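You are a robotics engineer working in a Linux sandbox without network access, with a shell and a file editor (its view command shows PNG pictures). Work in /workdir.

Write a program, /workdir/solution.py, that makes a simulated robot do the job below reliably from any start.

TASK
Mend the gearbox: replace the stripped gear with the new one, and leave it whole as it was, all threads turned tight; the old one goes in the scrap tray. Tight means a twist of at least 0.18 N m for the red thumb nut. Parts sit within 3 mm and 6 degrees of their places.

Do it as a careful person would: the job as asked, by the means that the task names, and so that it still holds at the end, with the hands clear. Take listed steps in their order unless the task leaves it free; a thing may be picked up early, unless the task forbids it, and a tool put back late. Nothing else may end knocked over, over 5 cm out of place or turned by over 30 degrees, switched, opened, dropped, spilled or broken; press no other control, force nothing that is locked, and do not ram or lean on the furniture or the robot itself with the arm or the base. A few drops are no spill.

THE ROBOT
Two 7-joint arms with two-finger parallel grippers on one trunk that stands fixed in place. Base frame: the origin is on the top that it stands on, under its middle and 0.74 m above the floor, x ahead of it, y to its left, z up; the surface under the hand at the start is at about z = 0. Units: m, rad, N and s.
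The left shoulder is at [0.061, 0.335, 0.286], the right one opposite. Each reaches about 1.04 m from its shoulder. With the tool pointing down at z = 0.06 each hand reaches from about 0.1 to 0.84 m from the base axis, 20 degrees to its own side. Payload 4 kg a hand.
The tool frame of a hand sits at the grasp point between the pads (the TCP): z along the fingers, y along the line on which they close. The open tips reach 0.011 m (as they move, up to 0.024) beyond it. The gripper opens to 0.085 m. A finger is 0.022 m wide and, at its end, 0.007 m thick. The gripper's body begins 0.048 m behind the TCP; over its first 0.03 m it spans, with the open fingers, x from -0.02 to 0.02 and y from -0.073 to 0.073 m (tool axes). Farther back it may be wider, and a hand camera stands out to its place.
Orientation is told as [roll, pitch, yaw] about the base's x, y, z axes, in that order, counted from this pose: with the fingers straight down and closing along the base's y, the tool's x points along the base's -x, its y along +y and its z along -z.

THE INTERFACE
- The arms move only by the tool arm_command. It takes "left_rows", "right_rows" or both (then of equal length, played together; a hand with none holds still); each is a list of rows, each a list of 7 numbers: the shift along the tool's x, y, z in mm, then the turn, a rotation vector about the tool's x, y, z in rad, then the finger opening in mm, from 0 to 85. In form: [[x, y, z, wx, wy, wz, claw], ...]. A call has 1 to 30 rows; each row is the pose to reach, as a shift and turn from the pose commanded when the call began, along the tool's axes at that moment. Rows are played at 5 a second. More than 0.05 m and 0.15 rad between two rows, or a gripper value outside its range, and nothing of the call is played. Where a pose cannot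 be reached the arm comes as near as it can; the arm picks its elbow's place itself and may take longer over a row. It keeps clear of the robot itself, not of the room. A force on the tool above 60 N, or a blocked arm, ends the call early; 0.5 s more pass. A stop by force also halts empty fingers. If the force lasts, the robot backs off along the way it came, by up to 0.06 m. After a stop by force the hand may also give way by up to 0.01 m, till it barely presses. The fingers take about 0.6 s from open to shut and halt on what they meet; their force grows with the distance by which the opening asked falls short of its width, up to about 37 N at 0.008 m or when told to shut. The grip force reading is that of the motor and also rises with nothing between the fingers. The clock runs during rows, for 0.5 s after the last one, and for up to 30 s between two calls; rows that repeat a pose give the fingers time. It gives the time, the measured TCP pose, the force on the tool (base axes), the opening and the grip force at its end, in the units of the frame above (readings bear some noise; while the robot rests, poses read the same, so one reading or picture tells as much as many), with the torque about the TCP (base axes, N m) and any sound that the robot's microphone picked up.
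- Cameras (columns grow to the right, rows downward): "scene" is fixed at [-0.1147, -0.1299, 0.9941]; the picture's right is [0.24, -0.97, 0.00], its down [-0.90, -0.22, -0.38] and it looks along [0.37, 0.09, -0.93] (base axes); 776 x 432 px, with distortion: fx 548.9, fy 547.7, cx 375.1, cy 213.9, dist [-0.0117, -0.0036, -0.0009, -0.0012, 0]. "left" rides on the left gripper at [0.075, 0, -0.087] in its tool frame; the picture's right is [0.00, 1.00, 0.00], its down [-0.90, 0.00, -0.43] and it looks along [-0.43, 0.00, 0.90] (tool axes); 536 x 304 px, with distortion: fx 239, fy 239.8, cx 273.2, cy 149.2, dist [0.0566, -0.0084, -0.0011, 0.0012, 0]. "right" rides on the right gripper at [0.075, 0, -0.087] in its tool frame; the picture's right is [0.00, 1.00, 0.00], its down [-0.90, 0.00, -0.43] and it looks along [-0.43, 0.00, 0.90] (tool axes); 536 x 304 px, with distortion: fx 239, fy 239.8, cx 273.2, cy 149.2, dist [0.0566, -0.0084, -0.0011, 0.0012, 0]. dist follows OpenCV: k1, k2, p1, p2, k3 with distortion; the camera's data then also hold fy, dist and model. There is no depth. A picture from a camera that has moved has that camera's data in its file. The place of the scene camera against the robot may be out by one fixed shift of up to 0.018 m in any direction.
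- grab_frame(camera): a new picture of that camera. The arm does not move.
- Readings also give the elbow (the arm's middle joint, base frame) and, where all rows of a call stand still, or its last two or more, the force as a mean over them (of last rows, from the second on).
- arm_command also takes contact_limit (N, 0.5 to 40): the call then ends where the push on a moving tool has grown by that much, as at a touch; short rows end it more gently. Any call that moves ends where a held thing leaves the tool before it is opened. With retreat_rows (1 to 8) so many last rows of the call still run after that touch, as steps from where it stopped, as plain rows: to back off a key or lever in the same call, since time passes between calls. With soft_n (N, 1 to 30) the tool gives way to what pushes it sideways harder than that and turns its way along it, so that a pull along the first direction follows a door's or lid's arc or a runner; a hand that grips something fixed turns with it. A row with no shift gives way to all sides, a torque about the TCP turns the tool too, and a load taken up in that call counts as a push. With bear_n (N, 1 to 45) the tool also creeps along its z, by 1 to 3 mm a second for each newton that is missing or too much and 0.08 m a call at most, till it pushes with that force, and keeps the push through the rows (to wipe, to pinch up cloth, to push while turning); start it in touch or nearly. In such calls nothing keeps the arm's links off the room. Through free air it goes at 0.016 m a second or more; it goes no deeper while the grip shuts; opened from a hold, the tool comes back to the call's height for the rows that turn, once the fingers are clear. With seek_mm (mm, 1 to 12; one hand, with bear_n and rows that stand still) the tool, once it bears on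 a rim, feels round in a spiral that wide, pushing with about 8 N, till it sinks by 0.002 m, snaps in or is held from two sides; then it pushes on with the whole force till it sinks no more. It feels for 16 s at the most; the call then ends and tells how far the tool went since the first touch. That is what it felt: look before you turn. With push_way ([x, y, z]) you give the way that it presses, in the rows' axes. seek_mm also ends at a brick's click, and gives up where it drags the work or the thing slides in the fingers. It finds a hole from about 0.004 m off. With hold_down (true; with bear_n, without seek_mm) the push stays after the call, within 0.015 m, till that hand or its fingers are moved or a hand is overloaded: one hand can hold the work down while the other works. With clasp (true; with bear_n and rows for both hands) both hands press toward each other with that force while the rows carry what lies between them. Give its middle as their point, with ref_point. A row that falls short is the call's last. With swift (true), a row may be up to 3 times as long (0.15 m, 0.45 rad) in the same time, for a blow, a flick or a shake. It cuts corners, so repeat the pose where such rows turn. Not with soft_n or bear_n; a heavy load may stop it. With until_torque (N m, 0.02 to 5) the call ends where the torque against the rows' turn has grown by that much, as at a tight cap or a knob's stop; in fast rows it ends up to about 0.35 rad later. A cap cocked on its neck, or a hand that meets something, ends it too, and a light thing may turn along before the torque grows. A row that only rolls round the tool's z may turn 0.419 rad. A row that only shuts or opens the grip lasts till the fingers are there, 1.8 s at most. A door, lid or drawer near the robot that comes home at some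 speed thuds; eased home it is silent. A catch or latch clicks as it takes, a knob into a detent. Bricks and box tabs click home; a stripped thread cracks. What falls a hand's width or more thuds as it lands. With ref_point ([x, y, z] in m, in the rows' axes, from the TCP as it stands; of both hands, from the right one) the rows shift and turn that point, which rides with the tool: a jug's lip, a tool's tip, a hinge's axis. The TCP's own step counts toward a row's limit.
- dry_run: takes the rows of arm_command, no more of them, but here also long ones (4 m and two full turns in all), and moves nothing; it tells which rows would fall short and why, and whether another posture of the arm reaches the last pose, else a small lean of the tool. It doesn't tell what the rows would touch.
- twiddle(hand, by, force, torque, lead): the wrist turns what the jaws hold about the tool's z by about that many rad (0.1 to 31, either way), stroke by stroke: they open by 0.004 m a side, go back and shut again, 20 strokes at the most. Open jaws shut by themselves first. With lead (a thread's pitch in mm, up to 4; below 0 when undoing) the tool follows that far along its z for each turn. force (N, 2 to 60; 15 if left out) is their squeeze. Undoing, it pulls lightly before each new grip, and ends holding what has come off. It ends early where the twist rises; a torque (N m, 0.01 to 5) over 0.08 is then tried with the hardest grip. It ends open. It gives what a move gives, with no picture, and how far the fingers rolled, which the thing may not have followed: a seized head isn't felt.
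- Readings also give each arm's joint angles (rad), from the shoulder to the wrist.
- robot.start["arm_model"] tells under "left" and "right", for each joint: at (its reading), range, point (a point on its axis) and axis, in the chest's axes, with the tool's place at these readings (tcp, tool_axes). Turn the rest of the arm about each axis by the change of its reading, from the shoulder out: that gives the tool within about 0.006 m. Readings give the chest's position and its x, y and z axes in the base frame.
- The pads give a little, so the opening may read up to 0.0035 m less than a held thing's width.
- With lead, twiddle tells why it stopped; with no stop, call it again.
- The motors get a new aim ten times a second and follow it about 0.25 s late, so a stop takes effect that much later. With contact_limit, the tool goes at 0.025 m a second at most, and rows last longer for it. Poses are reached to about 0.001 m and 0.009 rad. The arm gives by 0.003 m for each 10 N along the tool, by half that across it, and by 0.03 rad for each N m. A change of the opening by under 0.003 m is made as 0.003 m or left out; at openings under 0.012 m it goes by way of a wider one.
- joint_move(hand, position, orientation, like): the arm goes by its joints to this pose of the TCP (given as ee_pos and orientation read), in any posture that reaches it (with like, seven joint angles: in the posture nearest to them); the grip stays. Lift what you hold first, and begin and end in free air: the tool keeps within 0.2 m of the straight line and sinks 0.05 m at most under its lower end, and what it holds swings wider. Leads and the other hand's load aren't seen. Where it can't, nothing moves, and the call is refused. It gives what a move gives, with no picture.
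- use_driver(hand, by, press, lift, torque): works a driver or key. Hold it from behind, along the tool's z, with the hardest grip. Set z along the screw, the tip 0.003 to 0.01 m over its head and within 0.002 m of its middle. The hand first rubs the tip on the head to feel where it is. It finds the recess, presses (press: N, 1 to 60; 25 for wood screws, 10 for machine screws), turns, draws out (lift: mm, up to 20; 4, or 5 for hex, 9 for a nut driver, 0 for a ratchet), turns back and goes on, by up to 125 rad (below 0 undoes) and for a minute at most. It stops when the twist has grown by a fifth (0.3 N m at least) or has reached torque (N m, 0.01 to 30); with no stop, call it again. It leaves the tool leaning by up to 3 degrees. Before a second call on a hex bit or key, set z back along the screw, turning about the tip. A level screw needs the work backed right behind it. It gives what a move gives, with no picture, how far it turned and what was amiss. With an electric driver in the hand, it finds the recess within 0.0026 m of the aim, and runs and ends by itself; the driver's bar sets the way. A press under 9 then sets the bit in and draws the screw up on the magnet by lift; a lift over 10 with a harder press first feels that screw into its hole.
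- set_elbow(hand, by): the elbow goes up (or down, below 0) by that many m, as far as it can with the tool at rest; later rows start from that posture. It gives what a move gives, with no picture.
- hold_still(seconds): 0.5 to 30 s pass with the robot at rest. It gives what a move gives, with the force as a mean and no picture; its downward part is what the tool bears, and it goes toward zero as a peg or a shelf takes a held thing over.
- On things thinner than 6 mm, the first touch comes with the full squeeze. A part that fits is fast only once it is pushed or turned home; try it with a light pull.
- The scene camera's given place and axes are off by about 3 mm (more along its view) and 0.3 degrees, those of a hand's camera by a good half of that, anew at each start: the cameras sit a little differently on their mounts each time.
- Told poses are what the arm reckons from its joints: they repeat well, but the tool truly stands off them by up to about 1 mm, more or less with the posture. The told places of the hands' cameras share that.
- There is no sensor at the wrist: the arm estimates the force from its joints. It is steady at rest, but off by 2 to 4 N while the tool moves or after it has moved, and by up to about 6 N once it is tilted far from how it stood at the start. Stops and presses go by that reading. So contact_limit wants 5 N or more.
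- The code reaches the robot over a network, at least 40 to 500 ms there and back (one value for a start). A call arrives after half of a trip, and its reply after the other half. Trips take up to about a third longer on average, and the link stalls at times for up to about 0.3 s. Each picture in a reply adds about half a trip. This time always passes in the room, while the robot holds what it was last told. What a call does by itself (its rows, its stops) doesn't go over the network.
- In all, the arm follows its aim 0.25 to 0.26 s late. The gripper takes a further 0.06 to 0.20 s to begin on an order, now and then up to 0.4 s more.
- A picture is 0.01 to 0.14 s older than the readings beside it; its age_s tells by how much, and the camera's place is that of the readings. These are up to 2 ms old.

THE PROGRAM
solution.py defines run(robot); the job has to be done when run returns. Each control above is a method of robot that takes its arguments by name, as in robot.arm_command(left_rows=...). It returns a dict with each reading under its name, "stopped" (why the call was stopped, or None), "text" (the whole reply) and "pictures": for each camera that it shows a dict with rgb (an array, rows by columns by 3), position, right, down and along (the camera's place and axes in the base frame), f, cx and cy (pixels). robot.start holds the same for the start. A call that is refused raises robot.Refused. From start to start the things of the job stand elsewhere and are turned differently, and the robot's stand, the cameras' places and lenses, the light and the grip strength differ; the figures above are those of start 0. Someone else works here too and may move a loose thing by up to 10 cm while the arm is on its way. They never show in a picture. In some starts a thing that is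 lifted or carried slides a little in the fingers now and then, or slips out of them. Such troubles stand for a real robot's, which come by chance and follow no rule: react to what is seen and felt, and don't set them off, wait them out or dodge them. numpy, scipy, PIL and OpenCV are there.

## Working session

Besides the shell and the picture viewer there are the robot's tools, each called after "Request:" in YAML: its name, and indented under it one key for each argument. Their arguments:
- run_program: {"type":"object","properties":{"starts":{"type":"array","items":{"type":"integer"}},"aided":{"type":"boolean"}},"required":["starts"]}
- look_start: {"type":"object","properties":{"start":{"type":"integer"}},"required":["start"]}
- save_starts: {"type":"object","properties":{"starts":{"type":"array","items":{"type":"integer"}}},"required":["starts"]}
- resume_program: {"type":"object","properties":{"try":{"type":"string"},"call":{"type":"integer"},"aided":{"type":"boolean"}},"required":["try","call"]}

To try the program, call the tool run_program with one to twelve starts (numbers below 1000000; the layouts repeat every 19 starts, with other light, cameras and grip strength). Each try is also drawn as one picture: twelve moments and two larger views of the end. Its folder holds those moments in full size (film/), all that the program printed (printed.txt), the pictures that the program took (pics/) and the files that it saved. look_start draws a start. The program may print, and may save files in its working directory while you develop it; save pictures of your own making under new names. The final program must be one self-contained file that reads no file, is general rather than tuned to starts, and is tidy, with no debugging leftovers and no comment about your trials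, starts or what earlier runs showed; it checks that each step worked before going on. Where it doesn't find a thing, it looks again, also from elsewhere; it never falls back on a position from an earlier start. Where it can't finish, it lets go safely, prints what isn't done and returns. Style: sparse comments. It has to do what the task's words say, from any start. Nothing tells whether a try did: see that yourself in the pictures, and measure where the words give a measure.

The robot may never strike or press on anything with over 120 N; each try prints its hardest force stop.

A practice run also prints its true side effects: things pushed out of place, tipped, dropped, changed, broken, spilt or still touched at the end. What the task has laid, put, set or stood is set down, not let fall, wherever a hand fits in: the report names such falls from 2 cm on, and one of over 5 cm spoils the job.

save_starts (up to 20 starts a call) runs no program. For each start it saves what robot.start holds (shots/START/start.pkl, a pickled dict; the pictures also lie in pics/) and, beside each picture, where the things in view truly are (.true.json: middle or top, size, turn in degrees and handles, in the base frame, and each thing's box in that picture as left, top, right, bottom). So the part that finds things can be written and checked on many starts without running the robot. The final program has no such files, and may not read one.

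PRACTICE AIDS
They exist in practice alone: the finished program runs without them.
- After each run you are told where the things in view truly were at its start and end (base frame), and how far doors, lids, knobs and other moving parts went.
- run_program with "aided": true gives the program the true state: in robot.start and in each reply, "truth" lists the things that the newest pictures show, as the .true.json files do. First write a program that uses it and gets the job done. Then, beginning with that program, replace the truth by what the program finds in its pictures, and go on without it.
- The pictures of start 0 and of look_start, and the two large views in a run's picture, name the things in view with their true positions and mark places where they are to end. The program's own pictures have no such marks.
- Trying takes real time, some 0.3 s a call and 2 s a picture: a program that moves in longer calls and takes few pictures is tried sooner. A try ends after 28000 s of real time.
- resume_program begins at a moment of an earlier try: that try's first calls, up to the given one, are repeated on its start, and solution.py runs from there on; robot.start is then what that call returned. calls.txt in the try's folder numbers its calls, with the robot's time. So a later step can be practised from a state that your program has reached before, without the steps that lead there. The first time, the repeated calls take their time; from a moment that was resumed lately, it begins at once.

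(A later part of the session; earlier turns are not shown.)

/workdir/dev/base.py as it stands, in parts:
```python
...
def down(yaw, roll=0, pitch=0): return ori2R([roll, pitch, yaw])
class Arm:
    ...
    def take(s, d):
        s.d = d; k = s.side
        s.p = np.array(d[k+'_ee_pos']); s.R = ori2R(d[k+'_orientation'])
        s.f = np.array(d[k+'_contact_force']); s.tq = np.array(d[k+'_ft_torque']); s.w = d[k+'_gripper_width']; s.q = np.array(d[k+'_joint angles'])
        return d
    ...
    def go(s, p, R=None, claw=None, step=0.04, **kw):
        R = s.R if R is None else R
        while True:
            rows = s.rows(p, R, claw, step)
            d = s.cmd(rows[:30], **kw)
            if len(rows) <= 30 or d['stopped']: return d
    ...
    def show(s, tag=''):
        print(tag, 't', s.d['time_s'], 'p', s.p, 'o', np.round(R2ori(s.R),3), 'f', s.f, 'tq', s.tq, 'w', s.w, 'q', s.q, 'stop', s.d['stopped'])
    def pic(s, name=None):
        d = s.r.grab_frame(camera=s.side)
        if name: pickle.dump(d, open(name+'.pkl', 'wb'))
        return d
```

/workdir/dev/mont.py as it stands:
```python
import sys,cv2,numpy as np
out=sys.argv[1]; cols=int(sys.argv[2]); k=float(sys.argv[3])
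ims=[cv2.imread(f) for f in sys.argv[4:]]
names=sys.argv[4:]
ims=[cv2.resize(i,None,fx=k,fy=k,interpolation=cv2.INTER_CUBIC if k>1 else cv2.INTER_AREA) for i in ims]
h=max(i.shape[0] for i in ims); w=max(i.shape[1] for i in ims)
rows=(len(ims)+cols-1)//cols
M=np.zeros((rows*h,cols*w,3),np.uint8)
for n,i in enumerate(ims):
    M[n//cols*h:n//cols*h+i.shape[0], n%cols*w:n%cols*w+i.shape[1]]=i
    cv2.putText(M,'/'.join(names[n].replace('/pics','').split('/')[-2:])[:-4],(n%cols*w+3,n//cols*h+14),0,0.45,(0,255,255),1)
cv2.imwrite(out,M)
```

View /workdir/pics/t.png

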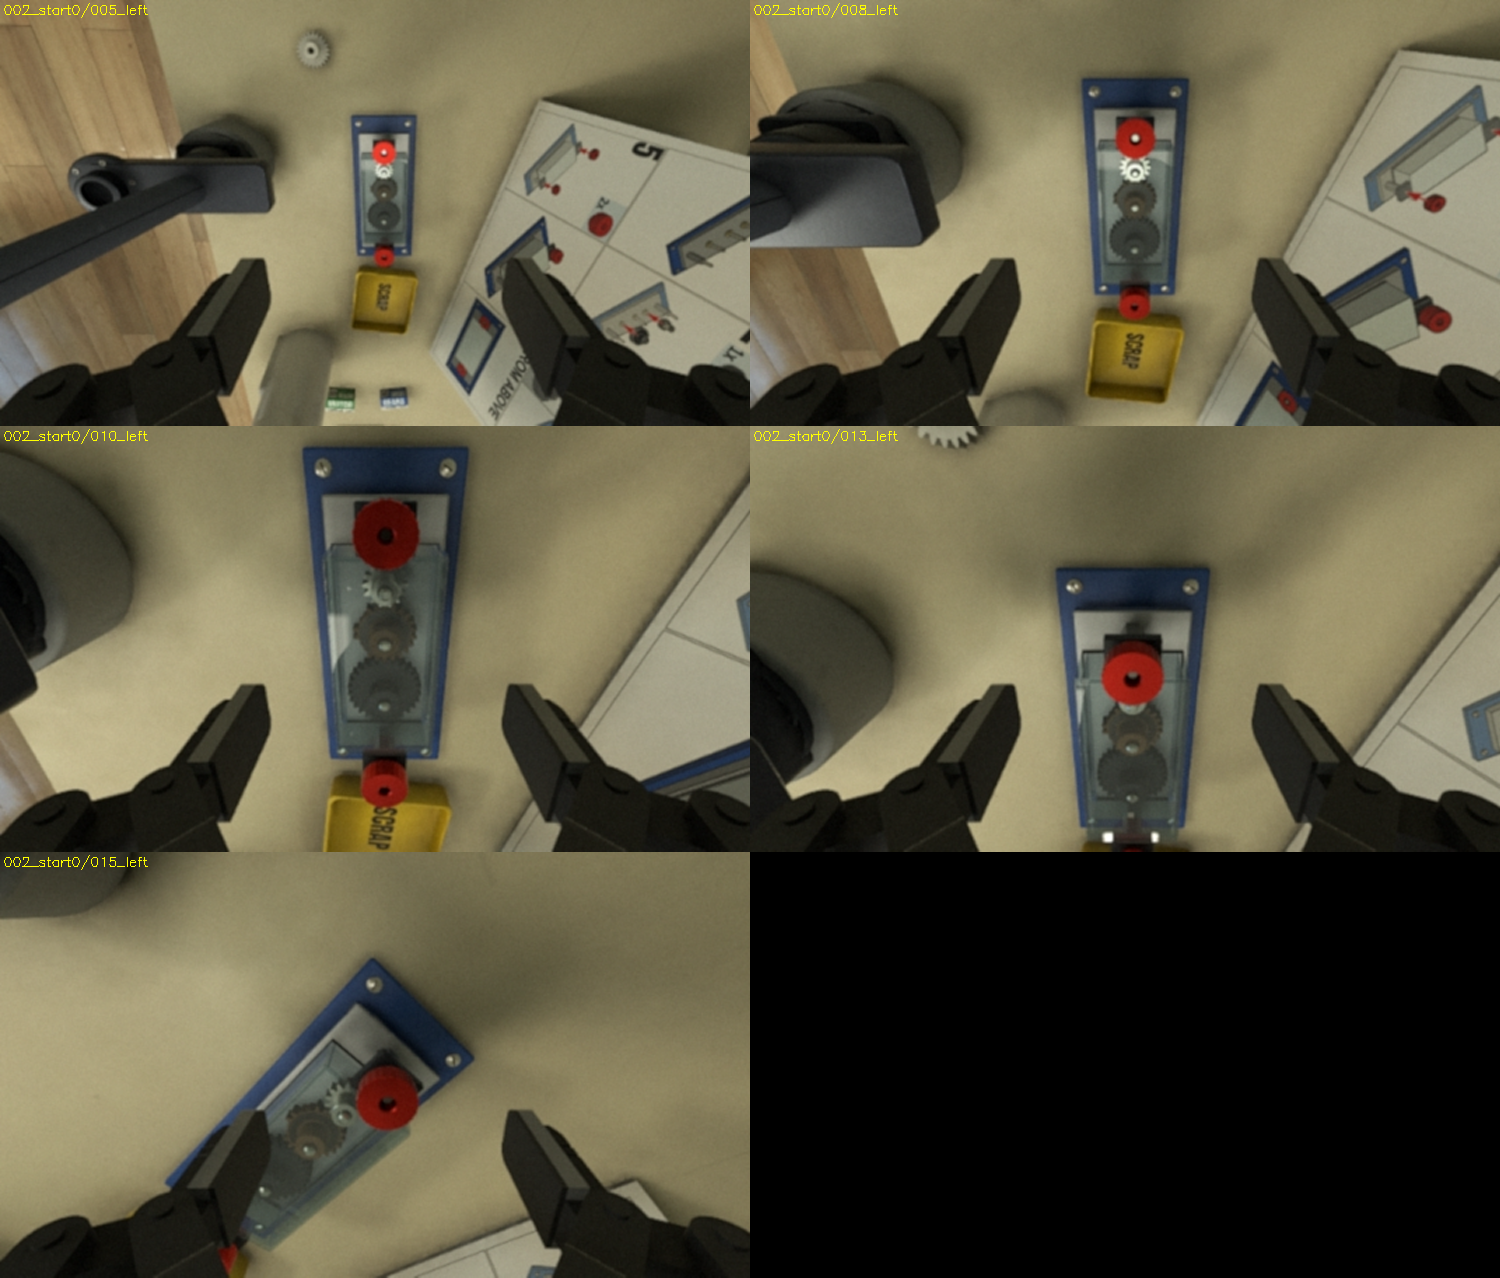

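```bash
cd /workdir; cat > dev/vis.py <<'EOF'
import json, numpy as np, cv2
def load(path):
    c = json.load(open(path[:-4]+'.json')); c['rgb'] = cv2.imread(path)[:, :, ::-1].copy()
    for k in ('position','right','down','along','dist'): c[k] = np.array(c[k], float)
    return c
def KR(c):
    return np.array([[c['f'],0,c['cx']],[0,c['fy'],c['cy']],[0,0,1]]), np.array([c['right'],c['down'],c['along']])
def ray(c, uv):
    K,R = KR(c); n = cv2.undistortPoints(np.array(uv,float).reshape(-1,1,2),K,c['dist']).reshape(-1,2)
    d = np.c_[n,np.ones(len(n))] @ R
    return d/np.linalg.norm(d,axis=1)[:,None]
def onz(c, uv, z):
    d = ray(c,uv); return c['position'] + d*((z-c['position'][2])/d[:,2])[:,None]
def proj(c, P):
    K,R = KR(c); X = (np.array(P,float).reshape(-1,3)-c['position']) @ R.T
    return cv2.projectPoints(X,np.zeros(3),np.zeros(3),K,c['dist'])[0].reshape(-1,2)
def tri(obs):
    A=np.zeros((3,3)); b=np.zeros(3)
    for c,uv in obs:
        d=ray(c,uv)[0]; M=np.eye(3)-np.outer(d,d); A+=M; b+=M@c['position']
    return np.linalg.solve(A,b)
def rect(c, x0,x1,y0,y1,z,res):
    xs=np.arange(x1,x0,-res); ys=np.arange(y1,y0,-res)
    X,Y=np.meshgrid(xs,ys,indexing='ij')
    uv=proj(c,np.c_[X.ravel(),Y.ravel(),np.full(X.size,z)]).astype(np.float32).reshape(*X.shape,2)
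    return cv2.remap(c['rgb'],uv[...,0],uv[...,1],cv2.INTER_CUBIC)
EOF
python3 -c "
import sys; sys.path.insert(0,'dev')
from vis import *
a=load('runs/002_start0/pics/005_left.png'); b=load('runs/002_start0/pics/008_left.png')
print(tri([(a,[266/1.4,165/1.4]),(b,[165/1.4,152/1.4])]))
print(tri([(a,[270/1.4,211/1.4]),(b,[172/1.4,245/1.4])]))
print(tri([(a,[540/1.4,99/1.4]),(b,[650/1.4,50/1.4])]))
c=load('shots/8/pics/000_scene.png')
im=c['rgb'][:,:,::-1].copy(); k=3
im=cv2.resize(im,None,fx=k,fy=k,interpolation=cv2.INTER_CUBIC)
for x in np.arange(-0.1,0.11,0.02):
  for z in np.arange(0,0.4,0.02):
    u=(proj(c,[x,-0.025,z])[0]+.5)*k; cv2.circle(im,(int(u[0]),int(u[1])),2,(0,255,255) if abs(x)>1e-6 and abs(z*10-round(z*10))>1e-6 else (0,0,255),-1)
cv2.imwrite('pics/t.png',im[:1100,400:1300])
"
cat > dev/e2.py <<'EOF'
def run(robot):
    L = Arm(robot, 'left')
    d = L.go([L.p[0], L.p[1], 0.37])
    d = L.go([0.22, 0.05, 0.37], down(1.57)); L.show()
    d = L.go([0.18, 0.05, 0.33], down(1.57)); L.show()
    d = L.pic('a1')
    d = L.go([0.18, -0.15, 0.33], down(1.57)); L.show()
    d = L.pic('a2')
EOF
cat dev/base.py dev/e2.py > solution.py
```

```text
[0.07140349 0.01986533 0.08757565]
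[ 0.07526451 -0.02385618  0.10857011]
[0.37414537 0.06956942 0.00195184]
```

View /workdir/pics/t.png

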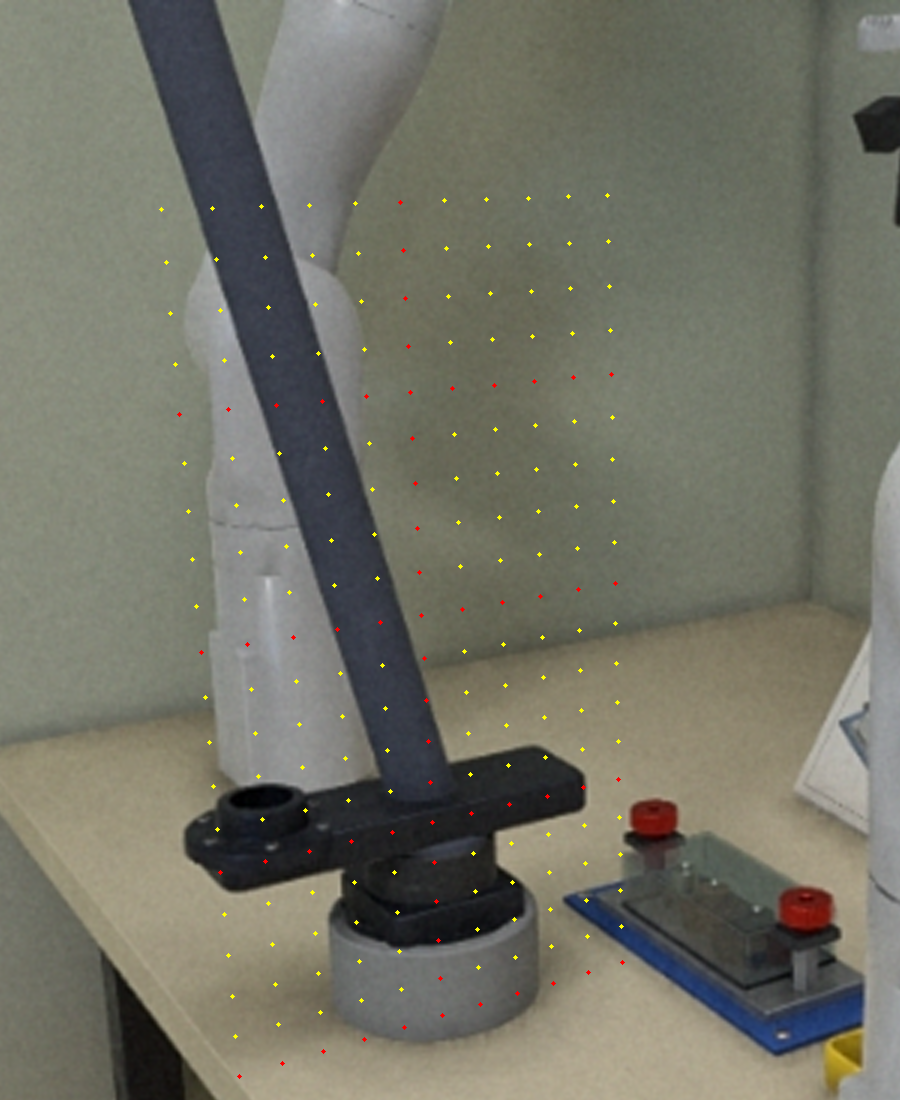

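Request:
run_program:
  starts: [1,2,3,4,5,6,7,8,9,10,11,12]
  aided: true

```text
start 1: the program ran to its end; ended at 7 s after 6 calls; force stops 0; side effects: none; picture: runs/003_start1/film.png
truly, at the start (base frame, m): steel pinion middle [0.19, -0.057, 0.024], turned -77.0 degrees; drive gear middle [0.19, -0.122, 0.024], turned -84.0 degrees; new gear middle [0.088, -0.241, 0.01], turned 110.0 degrees; gearbox cover middle [0.19, -0.095, 0.028], turned -90.0 degrees; red thumb nut middle [0.19, -0.027, 0.05], turned -90.0 degrees; red thumb nut middle [0.19, -0.163, 0.05], turned -90.0 degrees; stripped gear middle [0.19, -0.084, 0.024], turned -90.0 degrees; scrap tray top [0.197, -0.302, 0.004], turned -82.0 degrees; leaflet middle [0.524, -0.705, 0.133], turned -90.0 degrees; leaflet middle [0.438, -0.198, 0.133], turned -83.0 degrees; red card box lid flap middle [0.362, -0.705, 0.002], turned to 0.0 degrees (shut 90.0, open 0.0); red card box left lid wing middle [0.292, -0.608, 0.002], turned to 0.0 degrees (shut 90.0, open 0.0); red card box lid middle [0.29, -0.705, 0.002], turned to -0.0 degrees (shut 90.0, open 0.0); red card box left back ear middle [0.212, -0.598, 0.002], turned to 0.0 degrees (shut 90.0, open 0.0); red card box right lid wing middle [0.292, -0.802, 0.002], turned to 0.0 degrees (shut 90.0, open 0.0); red card box back wall middle [0.213, -0.705, 0.002], turned to -0.0 degrees (shut 90.0, open 0.0)
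truly, at the end (base frame, m): steel pinion middle [0.19, -0.057, 0.024], turned -77.0 degrees; drive gear middle [0.19, -0.122, 0.024], turned -84.0 degrees; new gear middle [0.088, -0.241, 0.01], turned 110.0 degrees; gearbox cover middle [0.19, -0.095, 0.028], turned -90.0 degrees; red thumb nut middle [0.19, -0.027, 0.05], turned -90.0 degrees; red thumb nut middle [0.19, -0.163, 0.05], turned -90.0 degrees; stripped gear middle [0.19, -0.084, 0.024], turned -90.0 degrees; scrap tray top [0.197, -0.302, 0.004], turned -82.0 degrees; leaflet middle [0.524, -0.705, 0.133], turned -90.0 degrees; red card box lid flap middle [0.362, -0.705, 0.002], turned to 0.0 degrees (shut 90.0, open 0.0); leaflet middle [0.438, -0.198, 0.133], turned -83.0 degrees; red card box left lid wing middle [0.292, -0.608, 0.002], turned to 0.0 degrees (shut 90.0, open 0.0); scrap tray middle [0.197, -0.302, 0.011], turned -82.0 degrees; red card box lid middle [0.29, -0.705, 0.002], turned to -0.0 degrees (shut 90.0, open 0.0); red card box left back ear middle [0.212, -0.598, 0.002], turned to 0.0 degrees (shut 90.0, open 0.0); red card box right lid wing middle [0.292, -0.802, 0.002], turned to 0.0 degrees (shut 90.0, open 0.0)
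truly, parts that move: red card box lid flap turns from 90 (shut) to 0 (open) degrees: 0 at the start, 0 to 0 on the way, 0 at the end; red card box left lid wing turns from 90 (shut) to 0 (open) degrees: 0 at the start, 0 to 0 on the way, 0 at the end; red card box lid turns from 90 (shut) to 0 (open) degrees: -0 at the start, -0 to -0 on the way, -0 at the end; red card box left back ear turns from 90 (shut) to 0 (open) degrees: 0 at the start, 0 to 0 on the way, 0 at the end; red card box right lid wing turns from 90 (shut) to 0 (open) degrees: 0 at the start, 0 to 0 on the way, 0 at the end; red card box back wall turns from 90 (shut) to 0 (open) degrees: -0 at the start, -0 to -0 on the way, -0 at the end
 t 3.9 p [0.22   0.0508 0.3706] o [0.    0.    1.572] f [-0.9  1.4  1. ] tq [-0.28 -0.32  0.06] w 0.085 q [ 1.168  0.017  0.124  1.639 -0.002  1.485  0.525] stop None
 t 5.0 p [0.1796 0.0499 0.3302] o [-1.000e-03  0.000e+00  1.569e+00] f [-0.3  1.9  0.6] tq [-0.45 -0.2  -0.02] w 0.085 q [ 1.218 -0.007  0.052  1.792  0.003  1.356  0.405] stop None
 t 6.8 p [ 0.1798 -0.1506  0.3296] o [ 0.    -0.005  1.569] f [0.2 3.4 0.2] tq [-0.72  0.1  -0.01] w 0.085 q [ 1.361  0.45   0.063  1.203 -0.024  1.494  0.269] stop None

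start 2: the program ran to its end; ended at 10 s after 6 calls; force stops 0; side effects: none; picture: runs/003_start2/film.png
truly, at the start (base frame, m): steel pinion middle [0.19, -0.057, 0.024], turned -77.0 degrees; drive gear middle [0.19, -0.122, 0.024], turned -84.0 degrees; new gear middle [0.258, -0.114, 0.01], turned -82.0 degrees; gearbox cover middle [0.19, -0.095, 0.028], turned -90.0 degrees; red thumb nut middle [0.19, -0.027, 0.05], turned -90.0 degrees; red thumb nut middle [0.19, -0.163, 0.05], turned -90.0 degrees; stripped gear middle [0.19, -0.084, 0.024], turned -90.0 degrees; scrap tray top [0.205, -0.268, 0.004], turned -3.0 degrees; leaflet middle [0.425, -0.182, 0.133], turned -100.0 degrees; leaflet middle [0.524, -0.705, 0.133], turned -90.0 degrees; red card box left lid wing middle [0.292, -0.608, 0.002], turned to 0.0 degrees (shut 90.0, open 0.0); gear pack middle [0.207, -0.49, 0.01], turned 7.0 degrees; red card box lid flap middle [0.362, -0.705, 0.002], turned to 0.0 degrees (shut 90.0, open 0.0); red card box left back ear middle [0.212, -0.598, 0.002], turned to 0.0 degrees (shut 90.0, open 0.0); red card box lid middle [0.29, -0.705, 0.002], turned to -0.0 degrees (shut 90.0, open 0.0); red card box back wall middle [0.213, -0.705, 0.002], turned to -0.0 degrees (shut 90.0, open 0.0)
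truly, at the end (base frame, m): steel pinion middle [0.19, -0.057, 0.024], turned -77.0 degrees; drive gear middle [0.19, -0.122, 0.024], turned -84.0 degrees; new gear middle [0.258, -0.114, 0.01], turned -82.0 degrees; gearbox cover middle [0.19, -0.095, 0.028], turned -90.0 degrees; red thumb nut middle [0.19, -0.027, 0.05], turned -90.0 degrees; red thumb nut middle [0.19, -0.163, 0.05], turned -90.0 degrees; stripped gear middle [0.19, -0.084, 0.024], turned -90.0 degrees; scrap tray top [0.205, -0.268, 0.004], turned -3.0 degrees; leaflet middle [0.425, -0.182, 0.133], turned -100.0 degrees; scrap tray middle [0.205, -0.268, 0.011], turned -3.0 degrees; leaflet middle [0.524, -0.705, 0.133], turned -90.0 degrees; red card box left lid wing middle [0.292, -0.608, 0.002], turned to 0.0 degrees (shut 90.0, open 0.0); gear pack middle [0.207, -0.49, 0.01], turned 7.0 degrees; red card box lid flap middle [0.362, -0.705, 0.002], turned to 0.0 degrees (shut 90.0, open 0.0); red card box lid middle [0.29, -0.705, 0.002], turned to -0.0 degrees (shut 90.0, open 0.0); red card box back wall middle [0.213, -0.705, 0.002], turned to -0.0 degrees (shut 90.0, open 0.0)
truly, parts that move: red card box left lid wing turns from 90 (shut) to 0 (open) degrees: 0 at the start, 0 to 0 on the way, 0 at the end; red card box lid flap turns from 90 (shut) to 0 (open) degrees: 0 at the start, 0 to 0 on the way, 0 at the end; red card box left back ear turns from 90 (shut) to 0 (open) degrees: 0 at the start, 0 to 0 on the way, 0 at the end; red card box lid turns from 90 (shut) to 0 (open) degrees: -0 at the start, -0 to -0 on the way, -0 at the end; red card box back wall turns from 90 (shut) to 0 (open) degrees: -0 at the start, -0 to -0 on the way, -0 at the end
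 t 4.8 p [0.2197 0.0508 0.3705] o [-0.    -0.003  1.571] f [ 0.1 -0.7  0. ] tq [ 0.16  0.04 -0.04] w 0.0853 q [ 0.904  0.028 -0.148  1.628  0.005  1.491  0.517] stop None
 t 6.1 p [0.1797 0.0496 0.3294] o [-0.     0.002  1.569] f [ 0.7 -0.8  0.1] tq [ 0.23  0.12 -0.08] w 0.0853 q [ 0.953  0.    -0.209  1.789  0.     1.353  0.412] stop None
 t 8.8 p [ 0.1795 -0.1505  0.3303] o [0.002 0.002 1.569] f [-0.2  1.2 -0.7] tq [-0.24 -0.12 -0.05] w 0.0853 q [ 1.197  0.459 -0.216  1.199  0.094  1.492  0.175] stop None

start 3: the program ran to its end; ended at 7 s after 6 calls; force stops 0; side effects: none; picture: runs/003_start3/film.png
truly, at the start (base frame, m): steel pinion middle [0.14, -0.007, 0.024], turned -77.0 degrees; drive gear middle [0.14, -0.072, 0.024], turned -84.0 degrees; new gear middle [0.226, -0.08, 0.01], turned -94.0 degrees; gearbox cover middle [0.14, -0.045, 0.028], turned -90.0 degrees; red thumb nut middle [0.14, 0.023, 0.05], turned -90.0 degrees; red thumb nut middle [0.14, -0.113, 0.05], turned -90.0 degrees; stripped gear middle [0.14, -0.034, 0.024], turned -90.0 degrees; scrap tray top [0.022, -0.186, 0.004], turned -124.0 degrees; leaflet middle [0.474, -0.655, 0.133], turned -90.0 degrees; leaflet middle [0.388, -0.049, 0.133], turned -83.0 degrees; red card box lid flap middle [0.312, -0.655, 0.002], turned to 0.0 degrees (shut 90.0, open 0.0); red card box left lid wing middle [0.242, -0.558, 0.002], turned to 0.0 degrees (shut 90.0, open 0.0); red card box lid middle [0.24, -0.655, 0.002], turned to -0.0 degrees (shut 90.0, open 0.0)
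truly, at the end (base frame, m): steel pinion middle [0.14, -0.007, 0.024], turned -77.0 degrees; drive gear middle [0.14, -0.072, 0.024], turned -84.0 degrees; new gear middle [0.226, -0.08, 0.01], turned -94.0 degrees; gearbox cover middle [0.14, -0.045, 0.028], turned -90.0 degrees; red thumb nut middle [0.14, 0.023, 0.05], turned -90.0 degrees; red thumb nut middle [0.14, -0.113, 0.05], turned -90.0 degrees; stripped gear middle [0.14, -0.034, 0.024], turned -90.0 degrees; scrap tray top [0.022, -0.186, 0.004], turned -124.0 degrees; leaflet middle [0.474, -0.655, 0.133], turned -90.0 degrees; leaflet middle [0.388, -0.049, 0.133], turned -83.0 degrees; red card box lid flap middle [0.312, -0.655, 0.002], turned to 0.0 degrees (shut 90.0, open 0.0); scrap tray middle [0.022, -0.186, 0.011], turned -124.0 degrees; red card box left lid wing middle [0.242, -0.558, 0.002], turned to 0.0 degrees (shut 90.0, open 0.0); red card box lid middle [0.24, -0.655, 0.002], turned to -0.0 degrees (shut 90.0, open 0.0); gear pack middle [0.157, -0.44, 0.01], turned 7.0 degrees; motor pack middle [0.062, -0.44, 0.012], turned -6.0 degrees
truly, parts that move: red card box lid flap turns from 90 (shut) to 0 (open) degrees: 0 at the start, 0 to 0 on the way, 0 at the end; red card box left lid wing turns from 90 (shut) to 0 (open) degrees: 0 at the start, 0 to 0 on the way, 0 at the end; red card box lid turns from 90 (shut) to 0 (open) degrees: -0 at the start, -0 to -0 on the way, -0 at the end
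 t 3.8 p [0.2196 0.0501 0.3698] o [ 0.002 -0.002  1.575] f [ 1.8  0.6 -1.6] tq [-0.18  0.22  0.15] w 0.0851 q [ 0.728  0.033 -0.333  1.625  0.01   1.487  0.506] stop None
 t 4.7 p [0.1799 0.0509 0.3295] o [-0.003 -0.002  1.571] f [ 1.7  1.7 -1.3] tq [-0.19  0.1   0.03] w 0.0851 q [ 0.775  0.003 -0.387  1.784  0.005  1.354  0.408] stop None
 t 6.8 p [ 0.1791 -0.1513  0.3304] o [0.002 0.004 1.562] f [ 2.7  0.5 -0.2] tq [-0.23  0.38 -0.02] w 0.0851 q [ 1.068  0.485 -0.447  1.192  0.202  1.503  0.096] stop None

start 4: the program ran to its end; ended at 11 s after 6 calls; force stops 0; side effects: none; picture: runs/003_start4/film.png
truly, at the start (base frame, m): steel pinion middle [0.19, -0.007, 0.024], turned -77.0 degrees; drive gear middle [0.19, -0.072, 0.024], turned -84.0 degrees; gearbox cover middle [0.19, -0.045, 0.028], turned -90.0 degrees; red thumb nut middle [0.19, 0.023, 0.05], turned -90.0 degrees; red thumb nut middle [0.19, -0.113, 0.05], turned -90.0 degrees; stripped gear middle [0.19, -0.034, 0.024], turned -90.0 degrees; leaflet middle [0.458, -0.167, 0.133], turned -101.0 degrees; scrap tray middle [0.222, -0.233, 0.011], turned -173.0 degrees; gear pack middle [0.207, -0.44, 0.01], turned 7.0 degrees; leaflet middle [0.524, -0.655, 0.133], turned -90.0 degrees; red card box left lid wing middle [0.292, -0.558, 0.002], turned to 0.0 degrees (shut 90.0, open 0.0)
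truly, at the end (base frame, m): steel pinion middle [0.19, -0.007, 0.024], turned -77.0 degrees; drive gear middle [0.19, -0.072, 0.024], turned -84.0 degrees; new gear middle [0.262, 0.21, 0.01], turned 97.0 degrees; gearbox cover middle [0.19, -0.045, 0.028], turned -90.0 degrees; red thumb nut middle [0.19, 0.023, 0.05], turned -90.0 degrees; red thumb nut middle [0.19, -0.113, 0.05], turned -90.0 degrees; stripped gear middle [0.19, -0.034, 0.024], turned -90.0 degrees; scrap tray top [0.222, -0.233, 0.004], turned -173.0 degrees; leaflet middle [0.458, -0.167, 0.133], turned -101.0 degrees; scrap tray middle [0.222, -0.233, 0.011], turned -173.0 degrees; gear pack middle [0.207, -0.44, 0.01], turned 7.0 degrees; motor pack middle [0.112, -0.44, 0.012], turned -6.0 degrees; leaflet middle [0.524, -0.655, 0.133], turned -90.0 degrees; red card box left lid wing middle [0.292, -0.558, 0.002], turned to 0.0 degrees (shut 90.0, open 0.0)
truly, parts that move: red card box left lid wing turns from 90 (shut) to 0 (open) degrees: 0 at the start, 0 to 0 on the way, 0 at the end
 t 5.0 p [0.2205 0.0497 0.3698] o [ 0.    -0.003  1.576] f [-0.8  1.8 -0.7] tq [-0.29 -0.06  0.23] w 0.0851 q [ 0.471  0.051 -0.606  1.616  0.031  1.487  0.487] stop None
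 t 6.5 p [0.1797 0.05   0.3299] o [-0.    -0.004  1.564] f [-0.5  0.1  0.5] tq [-0.06 -0.13  0.09] w 0.0851 q [ 0.517  0.016 -0.651  1.773  0.012  1.358  0.408] stop None
 t 9.5 p [ 0.1803 -0.1498  0.3313] o [-0.002  0.     1.565] f [ 0.2  1.3 -4.3] tq [-0.29 -0.02  0.11] w 0.0851 q [ 0.958  0.524 -0.663  1.187  0.314  1.527  0.009] stop None

start 5: the program ran to its end; ended at 8 s after 6 calls; force stops 0; side effects: none; picture: runs/003_start5/film.png
truly, at the start (base frame, m): steel pinion middle [0.14, -0.007, 0.024], turned -77.0 degrees; drive gear middle [0.14, -0.072, 0.024], turned -84.0 degrees; new gear middle [0.221, 0.017, 0.01], turned 75.0 degrees; gearbox cover middle [0.14, -0.045, 0.028], turned -90.0 degrees; red thumb nut middle [0.14, 0.023, 0.05], turned -90.0 degrees; red thumb nut middle [0.14, -0.113, 0.05], turned -90.0 degrees; stripped gear middle [0.14, -0.034, 0.024], turned -90.0 degrees; scrap tray top [0.038, -0.167, 0.004], turned -80.0 degrees; leaflet middle [0.406, -0.157, 0.133], turned -86.0 degrees; gear pack middle [0.157, -0.44, 0.01], turned 7.0 degrees
truly, at the end (base frame, m): steel pinion middle [0.14, -0.007, 0.024], turned -77.0 degrees; drive gear middle [0.14, -0.072, 0.024], turned -84.0 degrees; new gear middle [0.221, 0.017, 0.01], turned 75.0 degrees; gearbox cover middle [0.14, -0.045, 0.028], turned -90.0 degrees; red thumb nut middle [0.14, 0.023, 0.05], turned -90.0 degrees; red thumb nut middle [0.14, -0.113, 0.05], turned -90.0 degrees; stripped gear middle [0.14, -0.034, 0.024], turned -90.0 degrees; scrap tray top [0.038, -0.167, 0.004], turned -80.0 degrees; leaflet middle [0.406, -0.157, 0.133], turned -86.0 degrees; scrap tray middle [0.038, -0.167, 0.011], turned -80.0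 degrees; gear pack middle [0.157, -0.44, 0.01], turned 7.0 degrees; motor pack middle [0.062, -0.44, 0.012], turned -6.0 degrees
 t 4.1 p [0.2193 0.0493 0.3698] o [-0.005 -0.002  1.565] f [-0.6  0.2 -0.5] tq [ 0.08  0.04 -0.01] w 0.0853 q [ 0.915  0.026 -0.145  1.632  0.009  1.484  0.515] stop None
 t 5.3 p [0.1802 0.0507 0.3299] o [0.002 0.003 1.574] f [0.3 0.6 0.7] tq [-0.06  0.11  0.03] w 0.0853 q [ 0.956 -0.003 -0.199  1.789 -0.003  1.353  0.412] stop None
 t 7.8 p [ 0.1805 -0.1508  0.3302] o [ 0.005 -0.002  1.576] f [-1.   1.5 -0.4] tq [-0.25 -0.08 -0.06] w 0.0853 q [ 1.189  0.464 -0.227  1.194  0.096  1.497  0.168] stop None

start 6: the program ran to its end; ended at 9 s after 6 calls; force stops 0; side effects: none; picture: runs/003_start6/film.png
truly, at the start (base frame, m): steel pinion middle [0.19, -0.057, 0.024], turned -77.0 degrees; drive gear middle [0.19, -0.122, 0.024], turned -84.0 degrees; new gear middle [0.218, 0.131, 0.01], turned 72.0 degrees; gearbox cover middle [0.19, -0.095, 0.028], turned -90.0 degrees; red thumb nut middle [0.19, -0.027, 0.05], turned -90.0 degrees; red thumb nut middle [0.19, -0.163, 0.05], turned -90.0 degrees; stripped gear middle [0.19, -0.084, 0.024], turned -90.0 degrees; scrap tray top [0.246, -0.284, 0.004], turned -100.0 degrees; leaflet middle [0.455, -0.131, 0.133], turned -87.0 degrees; scrap tray middle [0.246, -0.284, 0.011], turned -100.0 degrees; leaflet middle [0.524, -0.705, 0.133], turned -90.0 degrees; red card box left lid wing middle [0.292, -0.608, 0.002], turned to 0.0 degrees (shut 90.0, open 0.0)
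truly, at the end (base frame, m): steel pinion middle [0.19, -0.057, 0.024], turned -77.0 degrees; drive gear middle [0.19, -0.122, 0.024], turned -84.0 degrees; new gear middle [0.218, 0.131, 0.01], turned 72.0 degrees; gearbox cover middle [0.19, -0.095, 0.028], turned -90.0 degrees; red thumb nut middle [0.19, -0.027, 0.05], turned -90.0 degrees; red thumb nut middle [0.19, -0.163, 0.05], turned -90.0 degrees; stripped gear middle [0.19, -0.084, 0.024], turned -90.0 degrees; scrap tray top [0.246, -0.284, 0.004], turned -100.0 degrees; leaflet middle [0.455, -0.131, 0.133], turned -87.0 degrees; scrap tray middle [0.246, -0.284, 0.011], turned -100.0 degrees; leaflet middle [0.524, -0.705, 0.133], turned -90.0 degrees; red card box left lid wing middle [0.292, -0.608, 0.002], turned to 0.0 degrees (shut 90.0, open 0.0)
truly, parts that move: red card box left lid wing turns from 90 (shut) to 0 (open) degrees: 0 at the start, 0 to 0 on the way, 0 at the end
 t 4.6 p [0.2192 0.0504 0.3701] o [0.    0.004 1.569] f [ 0.7 -1.6 -0.8] tq [ 0.18 -0.01 -0.04] w 0.0851 q [ 0.735  0.03  -0.321  1.63   0.007  1.482  0.517] stop None
 t 5.8 p [0.1805 0.0499 0.3297] o [-0.002 -0.007  1.569] f [ 0.8 -1.1  0.1] tq [0.22 0.07 0.  ] w 0.0851 q [ 0.787  0.01  -0.379  1.777  0.009  1.361  0.403] stop None
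 t 8.5 p [ 0.1809 -0.0931  0.3302] o [0.003 0.    1.569] f [-0.2 -0.4 -0.1] tq [-0.16 -0.19  0.04] w 0.0851 q [ 1.011  0.342 -0.401  1.396  0.129  1.431  0.162] stop None

start 7: the program ran to its end; ended at 8 s after 6 calls; force stops 0; side effects: none; picture: runs/003_start7/film.png
truly, at the start (base frame, m): steel pinion middle [0.14, -0.007, 0.024], turned -77.0 degrees; drive gear middle [0.14, -0.072, 0.024], turned -84.0 degrees; new gear middle [0.107, 0.109, 0.01], turned 15.0 degrees; gearbox cover middle [0.14, -0.045, 0.028], turned -90.0 degrees; red thumb nut middle [0.14, 0.023, 0.05], turned -90.0 degrees; red thumb nut middle [0.14, -0.113, 0.05], turned -90.0 degrees; stripped gear middle [0.14, -0.034, 0.024], turned -90.0 degrees; scrap tray top [0.029, -0.182, 0.004], turned -103.0 degrees; leaflet middle [0.32, 0.057, 0.133], turned -80.0 degrees
truly, at the end (base frame, m): steel pinion middle [0.14, -0.007, 0.024], turned -77.0 degrees; drive gear middle [0.14, -0.072, 0.024], turned -84.0 degrees; new gear middle [0.107, 0.109, 0.01], turned 15.0 degrees; gearbox cover middle [0.14, -0.045, 0.028], turned -90.0 degrees; red thumb nut middle [0.14, 0.023, 0.05], turned -90.0 degrees; red thumb nut middle [0.14, -0.113, 0.05], turned -90.0 degrees; stripped gear middle [0.14, -0.034, 0.024], turned -90.0 degrees; scrap tray top [0.029, -0.182, 0.004], turned -103.0 degrees; leaflet middle [0.32, 0.057, 0.133], turned -80.0 degrees; scrap tray middle [0.029, -0.182, 0.011], turned -103.0 degrees
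 t 4.1 p [0.2197 0.0498 0.3705] o [-0.007  0.     1.572] f [ 0.4 -2.5 -1. ] tq [ 0.36 -0.13 -0.14] w 0.0853 q [ 0.747  0.03  -0.316  1.628  0.014  1.482  0.504] stop None
 t 5.4 p [0.1801 0.05   0.3295] o [0.009 0.    1.566] f [-1.  -2.7 -1. ] tq [ 0.37 -0.28 -0.02] w 0.0853 q [ 0.789  0.007 -0.365  1.78  -0.005  1.358  0.424] stop None
 t 7.7 p [ 0.1802 -0.1503  0.3305] o [-0.002  0.002  1.576] f [-0.5 -0.2 -0.6] tq [-0.01 -0.25 -0.1 ] w 0.0853 q [ 1.08   0.48  -0.422  1.196  0.194  1.501  0.093] stop None

start 8: the program ran to its end; ended at 9 s after 6 calls; force stops 0; side effects: none; picture: runs/003_start8/film.png
truly, at the start (base frame, m): steel pinion middle [0.14, -0.007, 0.024], turned -77.0 degrees; drive gear middle [0.14, -0.072, 0.024], turned -84.0 degrees; gearbox cover middle [0.14, -0.045, 0.028], turned -90.0 degrees; red thumb nut middle [0.14, 0.023, 0.05], turned -90.0 degrees; red thumb nut middle [0.14, -0.113, 0.05], turned -90.0 degrees; stripped gear middle [0.14, -0.034, 0.024], turned -90.0 degrees; leaflet middle [0.377, -0.104, 0.133], turned -94.0 degrees
truly, at the end (base frame, m): steel pinion middle [0.14, -0.007, 0.024], turned -77.0 degrees; drive gear middle [0.14, -0.072, 0.024], turned -84.0 degrees; new gear middle [0.059, 0.122, 0.01], turned -82.0 degrees; gearbox cover middle [0.14, -0.045, 0.028], turned -90.0 degrees; red thumb nut middle [0.14, 0.023, 0.05], turned -90.0 degrees; red thumb nut middle [0.14, -0.113, 0.05], turned -90.0 degrees; stripped gear middle [0.14, -0.034, 0.024], turned -90.0 degrees; scrap tray top [0.156, -0.22, 0.004], turned 179.0 degrees; leaflet middle [0.377, -0.104, 0.133], turned -94.0 degrees; scrap tray middle [0.156, -0.22, 0.011], turned 179.0 degrees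; gear pack middle [0.157, -0.44, 0.01], turned 7.0 degrees
 t 4.5 p [0.2194 0.0499 0.3697] o [-1.000e-03 -5.000e-03  1.567e+00] f [1.4 1.4 0.4] tq [-0.23  0.27  0.02] w 0.0853 q [ 0.504  0.047 -0.574  1.618  0.03   1.487  0.494] stop None
 t 5.8 p [0.1806 0.0496 0.3301] o [0.003 0.002 1.567] f [0.7 1.8 0.7] tq [-0.28  0.23  0.09] w 0.0853 q [ 0.545  0.014 -0.614  1.775  0.003  1.356  0.415] stop None
 t 8.2 p [ 0.1803 -0.1502  0.3295] o [0.    0.    1.569] f [ 0.1  1.6 -0.3] tq [-0.4   0.13  0.08] w 0.0853 q [ 0.97   0.522 -0.637  1.189  0.3    1.522  0.016] stop None

start 9: the program ran to its end; ended at 7 s after 6 calls; force stops 0; side effects: none; picture: runs/003_start9/film.png
truly, at the start (base frame, m): steel pinion middle [0.14, -0.007, 0.024], turned -77.0 degrees; drive gear middle [0.14, -0.072, 0.024], turned -84.0 degrees; new gear middle [0.138, 0.17, 0.01], turned -93.0 degrees; gearbox cover middle [0.14, -0.045, 0.028], turned -90.0 degrees; red thumb nut middle [0.14, 0.023, 0.05], turned -90.0 degrees; red thumb nut middle [0.14, -0.113, 0.05], turned -90.0 degrees; stripped gear middle [0.14, -0.034, 0.024], turned -90.0 degrees; scrap tray top [0.059, -0.199, 0.004], turned -92.0 degrees; leaflet middle [0.358, -0.006, 0.133], turned -82.0 degrees
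truly, at the end (base frame, m): steel pinion middle [0.14, -0.007, 0.024], turned -77.0 degrees; drive gear middle [0.14, -0.072, 0.024], turned -84.0 degrees; new gear middle [0.138, 0.17, 0.01], turned -93.0 degrees; gearbox cover middle [0.14, -0.045, 0.028], turned -90.0 degrees; red thumb nut middle [0.14, 0.023, 0.05], turned -90.0 degrees; red thumb nut middle [0.14, -0.113, 0.05], turned -90.0 degrees; stripped gear middle [0.14, -0.034, 0.024], turned -90.0 degrees; scrap tray top [0.059, -0.199, 0.004], turned -92.0 degrees; leaflet middle [0.358, -0.006, 0.133], turned -82.0 degrees; scrap tray middle [0.059, -0.199, 0.011], turned -92.0 degrees; gear pack middle [0.157, -0.44, 0.01], turned 7.0 degrees; motor pack middle [0.062, -0.44, 0.012], turned -6.0 degrees
 t 4.2 p [0.2198 0.0505 0.37  ] o [-0.003 -0.002  1.571] f [-0.8  1.1  0.9] tq [ 0.03 -0.21 -0.15] w 0.0851 q [ 0.529  0.042 -0.545  1.621  0.026  1.485  0.496] stop None
 t 5.2 p [0.1798 0.0501 0.3307] o [0.005 0.002 1.567] f [-0.7  0.1  0.2] tq [ 0.1  -0.05 -0.17] w 0.0851 q [ 0.571  0.01  -0.588  1.775  0.     1.358  0.417] stop None
 t 7.2 p [ 0.1809 -0.15    0.3288] o [ 0.002 -0.005  1.569] f [0.  0.4 1.1] tq [-0.06  0.13 -0.15] w 0.0851 q [ 0.981  0.52  -0.614  1.189  0.29   1.524  0.026] stop None

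start 10: the program ran to its end; ended at 7 s after 6 calls; force stops 0; side effects: none; picture: runs/003_start10/film.png
truly, at the start (base frame, m): steel pinion middle [0.19, -0.057, 0.024], turned -77.0 degrees; drive gear middle [0.19, -0.122, 0.024], turned -84.0 degrees; new gear middle [0.165, 0.142, 0.01], turned 144.0 degrees; gearbox cover middle [0.19, -0.095, 0.028], turned -90.0 degrees; red thumb nut middle [0.19, -0.027, 0.05], turned -90.0 degrees; red thumb nut middle [0.19, -0.163, 0.05], turned -90.0 degrees; stripped gear middle [0.19, -0.084, 0.024], turned -90.0 degrees; leaflet middle [0.386, -0.194, 0.133], turned -98.0 degrees; scrap tray middle [0.178, -0.291, 0.011], turned -96.0 degrees; gear pack middle [0.207, -0.49, 0.01], turned 7.0 degrees; red card box left lid wing middle [0.292, -0.608, 0.002], turned to 0.0 degrees (shut 90.0, open 0.0); leaflet middle [0.524, -0.705, 0.133], turned -90.0 degrees; motor pack middle [0.112, -0.49, 0.012], turned -6.0 degrees
truly, at the end (base frame, m): steel pinion middle [0.19, -0.057, 0.024], turned -77.0 degrees; drive gear middle [0.19, -0.122, 0.024], turned -84.0 degrees; new gear middle [0.165, 0.142, 0.01], turned 144.0 degrees; gearbox cover middle [0.19, -0.095, 0.028], turned -90.0 degrees; red thumb nut middle [0.19, -0.027, 0.05], turned -90.0 degrees; red thumb nut middle [0.19, -0.163, 0.05], turned -90.0 degrees; stripped gear middle [0.19, -0.084, 0.024], turned -90.0 degrees; leaflet middle [0.386, -0.194, 0.133], turned -98.0 degrees; scrap tray middle [0.178, -0.291, 0.011], turned -96.0 degrees; gear pack middle [0.207, -0.49, 0.01], turned 7.0 degrees; red card box left lid wing middle [0.292, -0.608, 0.002], turned to 0.0 degrees (shut 90.0, open 0.0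); leaflet middle [0.524, -0.705, 0.133], turned -90.0 degrees; motor pack middle [0.112, -0.49, 0.012], turned -6.0 degrees
truly, parts that move: red card box left lid wing turns from 90 (shut) to 0 (open) degrees: 0 at the start, 0 to 0 on the way, 0 at the end
 t 4.0 p [0.2203 0.0506 0.3697] o [0.002 0.002 1.569] f [-0.3  2.  -0.1] tq [-0.24  0.01  0.13] w 0.0852 q [ 1.063  0.021  0.021  1.637 -0.003  1.484  0.531] stop None
 t 4.9 p [0.1794 0.0498 0.3299] o [-0.003 -0.006  1.569] f [0.8 1.2 0.4] tq [-0.18  0.27  0.08] w 0.0852 q [ 1.117 -0.002 -0.051  1.789  0.005  1.36   0.403] stop None
 t 6.7 p [ 0.1805 -0.1509  0.3313] o [0.    0.006 1.567] f [0.5 2.7 1. ] tq [-0.38  0.2  -0.03] w 0.0852 q [ 1.288  0.447 -0.058  1.204  0.023  1.487  0.232] stop None

start 11: the program ran to its end; ended at 7 s after 6 calls; force stops 0; side effects: none; picture: runs/003_start11/film.png
truly, at the start (base frame, m): steel pinion middle [0.14, -0.007, 0.024], turned -77.0 degrees; drive gear middle [0.14, -0.072, 0.024], turned -84.0 degrees; new gear middle [0.261, 0.122, 0.01], turned 145.0 degrees; gearbox cover middle [0.14, -0.045, 0.028], turned -90.0 degrees; red thumb nut middle [0.14, 0.023, 0.05], turned -90.0 degrees; red thumb nut middle [0.14, -0.113, 0.05], turned -90.0 degrees; stripped gear middle [0.14, -0.034, 0.024], turned -90.0 degrees; scrap tray top [-0.001, -0.197, 0.004], turned -79.0 degrees; leaflet middle [0.303, -0.158, 0.133], turned -91.0 degrees; leaflet middle [0.474, -0.655, 0.133], turned -90.0 degrees; gear pack middle [0.157, -0.44, 0.01], turned 7.0 degrees; red card box left lid wing middle [0.242, -0.558, 0.002], turned to 0.0 degrees (shut 90.0, open 0.0); red card box lid flap middle [0.312, -0.655, 0.002], turned to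 0.0 degrees (shut 90.0, open 0.0); red card box left back ear middle [0.162, -0.548, 0.002], turned to 0.0 degrees (shut 90.0, open 0.0)
truly, at the end (base frame, m): steel pinion middle [0.14, -0.007, 0.024], turned -77.0 degrees; drive gear middle [0.14, -0.072, 0.024], turned -84.0 degrees; new gear middle [0.261, 0.122, 0.01], turned 145.0 degrees; gearbox cover middle [0.14, -0.045, 0.028], turned -90.0 degrees; red thumb nut middle [0.14, 0.023, 0.05], turned -90.0 degrees; red thumb nut middle [0.14, -0.113, 0.05], turned -90.0 degrees; stripped gear middle [0.14, -0.034, 0.024], turned -90.0 degrees; scrap tray top [-0.001, -0.197, 0.004], turned -79.0 degrees; leaflet middle [0.303, -0.158, 0.133], turned -91.0 degrees; leaflet middle [0.474, -0.655, 0.133], turned -90.0 degrees; gear pack middle [0.157, -0.44, 0.01], turned 7.0 degrees; red card box left lid wing middle [0.242, -0.558, 0.002], turned to 0.0 degrees (shut 90.0, open 0.0); scrap tray middle [-0.001, -0.197, 0.011], turned -79.0 degrees; red card box lid flap middle [0.312, -0.655, 0.002], turned to 0.0 degrees (shut 90.0, open 0.0); red card box left back ear middle [0.162, -0.548, 0.002], turned to 0.0 degrees (shut 90.0, open 0.0)
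truly, parts that move: red card box left lid wing turns from 90 (shut) to 0 (open) degrees: 0 at the start, 0 to 0 on the way, 0 at the end; red card box lid flap turns from 90 (shut) to 0 (open) degrees: 0 at the start, 0 to 0 on the way, 0 at the end; red card box left back ear turns from 90 (shut) to 0 (open) degrees: 0 at the start, 0 to 0 on the way, 0 at the end
 t 4.0 p [0.259 0.053 0.37 ] o [0.    0.    1.309] f [0.1 0.9 1.2] tq [-0.01  0.03  0.03] w 0.0851 q [ 0.681  0.077 -0.29   1.58   0.023  1.489  0.86 ] stop None
 t 5.3 p [0.1803 0.05   0.3306] o [ 0.    -0.004  1.571] f [-0.2  1.4  2.4] tq [-0.05  0.02 -0.01] w 0.0851 q [ 0.782  0.007 -0.38   1.777  0.003  1.361  0.407] stop None
 t 6.6 p [ 0.1801 -0.0231  0.3307] o [0.002 0.002 1.573] f [-1.1  0.8  2.1] tq [ 0.   -0.13  0.02] w 0.0851 q [ 0.874  0.178 -0.436  1.602  0.075  1.375  0.25 ] stop None

start 12: the program ran to its end; ended at 9 s after 6 calls; force stops 0; side effects: none; picture: runs/003_start12/film.png
truly, at the start (base frame, m): steel pinion middle [0.14, -0.007, 0.024], turned -77.0 degrees; drive gear middle [0.14, -0.072, 0.024], turned -84.0 degrees; gearbox cover middle [0.14, -0.045, 0.028], turned -90.0 degrees; red thumb nut middle [0.14, 0.023, 0.05], turned -90.0 degrees; red thumb nut middle [0.14, -0.113, 0.05], turned -90.0 degrees; stripped gear middle [0.14, -0.034, 0.024], turned -90.0 degrees; scrap tray top [-0.003, -0.153, 0.004], turned -128.0 degrees; leaflet middle [0.304, -0.137, 0.133], turned -88.0 degrees
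truly, at the end (base frame, m): steel pinion middle [0.14, -0.007, 0.024], turned -77.0 degrees; drive gear middle [0.14, -0.072, 0.024], turned -84.0 degrees; new gear middle [0.069, 0.173, 0.01], turned 120.0 degrees; gearbox cover middle [0.14, -0.045, 0.028], turned -90.0 degrees; red thumb nut middle [0.14, 0.023, 0.05], turned -90.0 degrees; red thumb nut middle [0.14, -0.113, 0.05], turned -90.0 degrees; stripped gear middle [0.14, -0.034, 0.024], turned -90.0 degrees; scrap tray top [-0.003, -0.153, 0.004], turned -128.0 degrees; leaflet middle [0.304, -0.137, 0.133], turned -88.0 degrees; scrap tray middle [-0.003, -0.153, 0.011], turned -128.0 degrees; gear pack middle [0.157, -0.44, 0.01], turned 7.0 degrees; motor pack middle [0.062, -0.44, 0.012], turned -6.0 degrees
 t 4.4 p [0.2202 0.0497 0.3694] o [-0.     0.002  1.569] f [-0.8  0.6 -1.2] tq [ 0.09 -0.11 -0.14] w 0.0852 q [ 0.613  0.037 -0.45   1.625  0.016  1.482  0.508] stop None
 t 5.5 p [0.1799 0.0508 0.3305] o [0.    0.    1.568] f [0.8 1.2 0.4] tq [ 0.04  0.05 -0.15] w 0.0852 q [ 0.66   0.005 -0.501  1.778  0.003  1.358  0.412] stop None
 t 8.4 p [ 0.1807 -0.1499  0.3299] o [0.    0.    1.568] f [ 0.  -0.8  0.2] tq [-0.04  0.    0.13] w 0.0852 q [ 1.014  0.503 -0.545  1.192  0.253  1.513  0.056] stop None
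```

```bash
cd /workdir; python3 dev/mont.py pics/t.png 3 1 runs/003_start{1,3,4,7,8,11}/pics/00[46]_left.png
cat > dev/e2.py <<'EOF'
def run(robot):
    L = Arm(robot, 'left')
    for p,y in (([L.p[0], L.p[1], 0.37],0),([0.22, 0.05, 0.37],1.57),([0.18, 0.05, 0.33],1.57),([0.18, -0.15, 0.33],1.57)):
        d = L.go(p, down(y))
        if np.linalg.norm(L.p-p)>0.003:
            print([l for l in d['text'].split('\n') if not l.startswith(('right_','chest'))])
            robot.hold_still(seconds=1); L.take(robot.hold_still(seconds=0.5)); L.show()
EOF
cat dev/base.py dev/e2.py > solution.py
```

```text
[ WARN:0@0.025] global loadsave.cpp:275 findDecoder imread_('runs/003_start4/pics/00[46]_left.png'): can't open/read file: check file path/integrity
[ WARN:0@0.025] global loadsave.cpp:275 findDecoder imread_('runs/003_start7/pics/00[46]_left.png'): can't open/read file: check file path/integrity
[ WARN:0@0.025] global loadsave.cpp:275 findDecoder imread_('runs/003_start8/pics/00[46]_left.png'): can't open/read file: check file path/integrity
[ WARN:0@0.025] global loadsave.cpp:275 findDecoder imread_('runs/003_start11/pics/00[46]_left.png'): can't open/read file: check file path/integrity
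Traceback (most recent call last):
  File "/workdir/dev/mont.py", line 5, in <module>
    ims=[cv2.resize(i,None,fx=k,fy=k,interpolation=cv2.INTER_CUBIC if k>1 else cv2.INTER_AREA) for i in ims]
         ~~~~~~~~~~^^^^^^^^^^^^^^^^^^^^^^^^^^^^^^^^^^^^^^^^^^^^^^^^^^^^^^^^^^^^^^^^^^^^^^^^^^^
cv2.error: OpenCV(4.12.0) /io/opencv/modules/imgproc/src/resize.cpp:4208: error: (-215:Assertion failed) !ssize.empty() in function 'resize'
```

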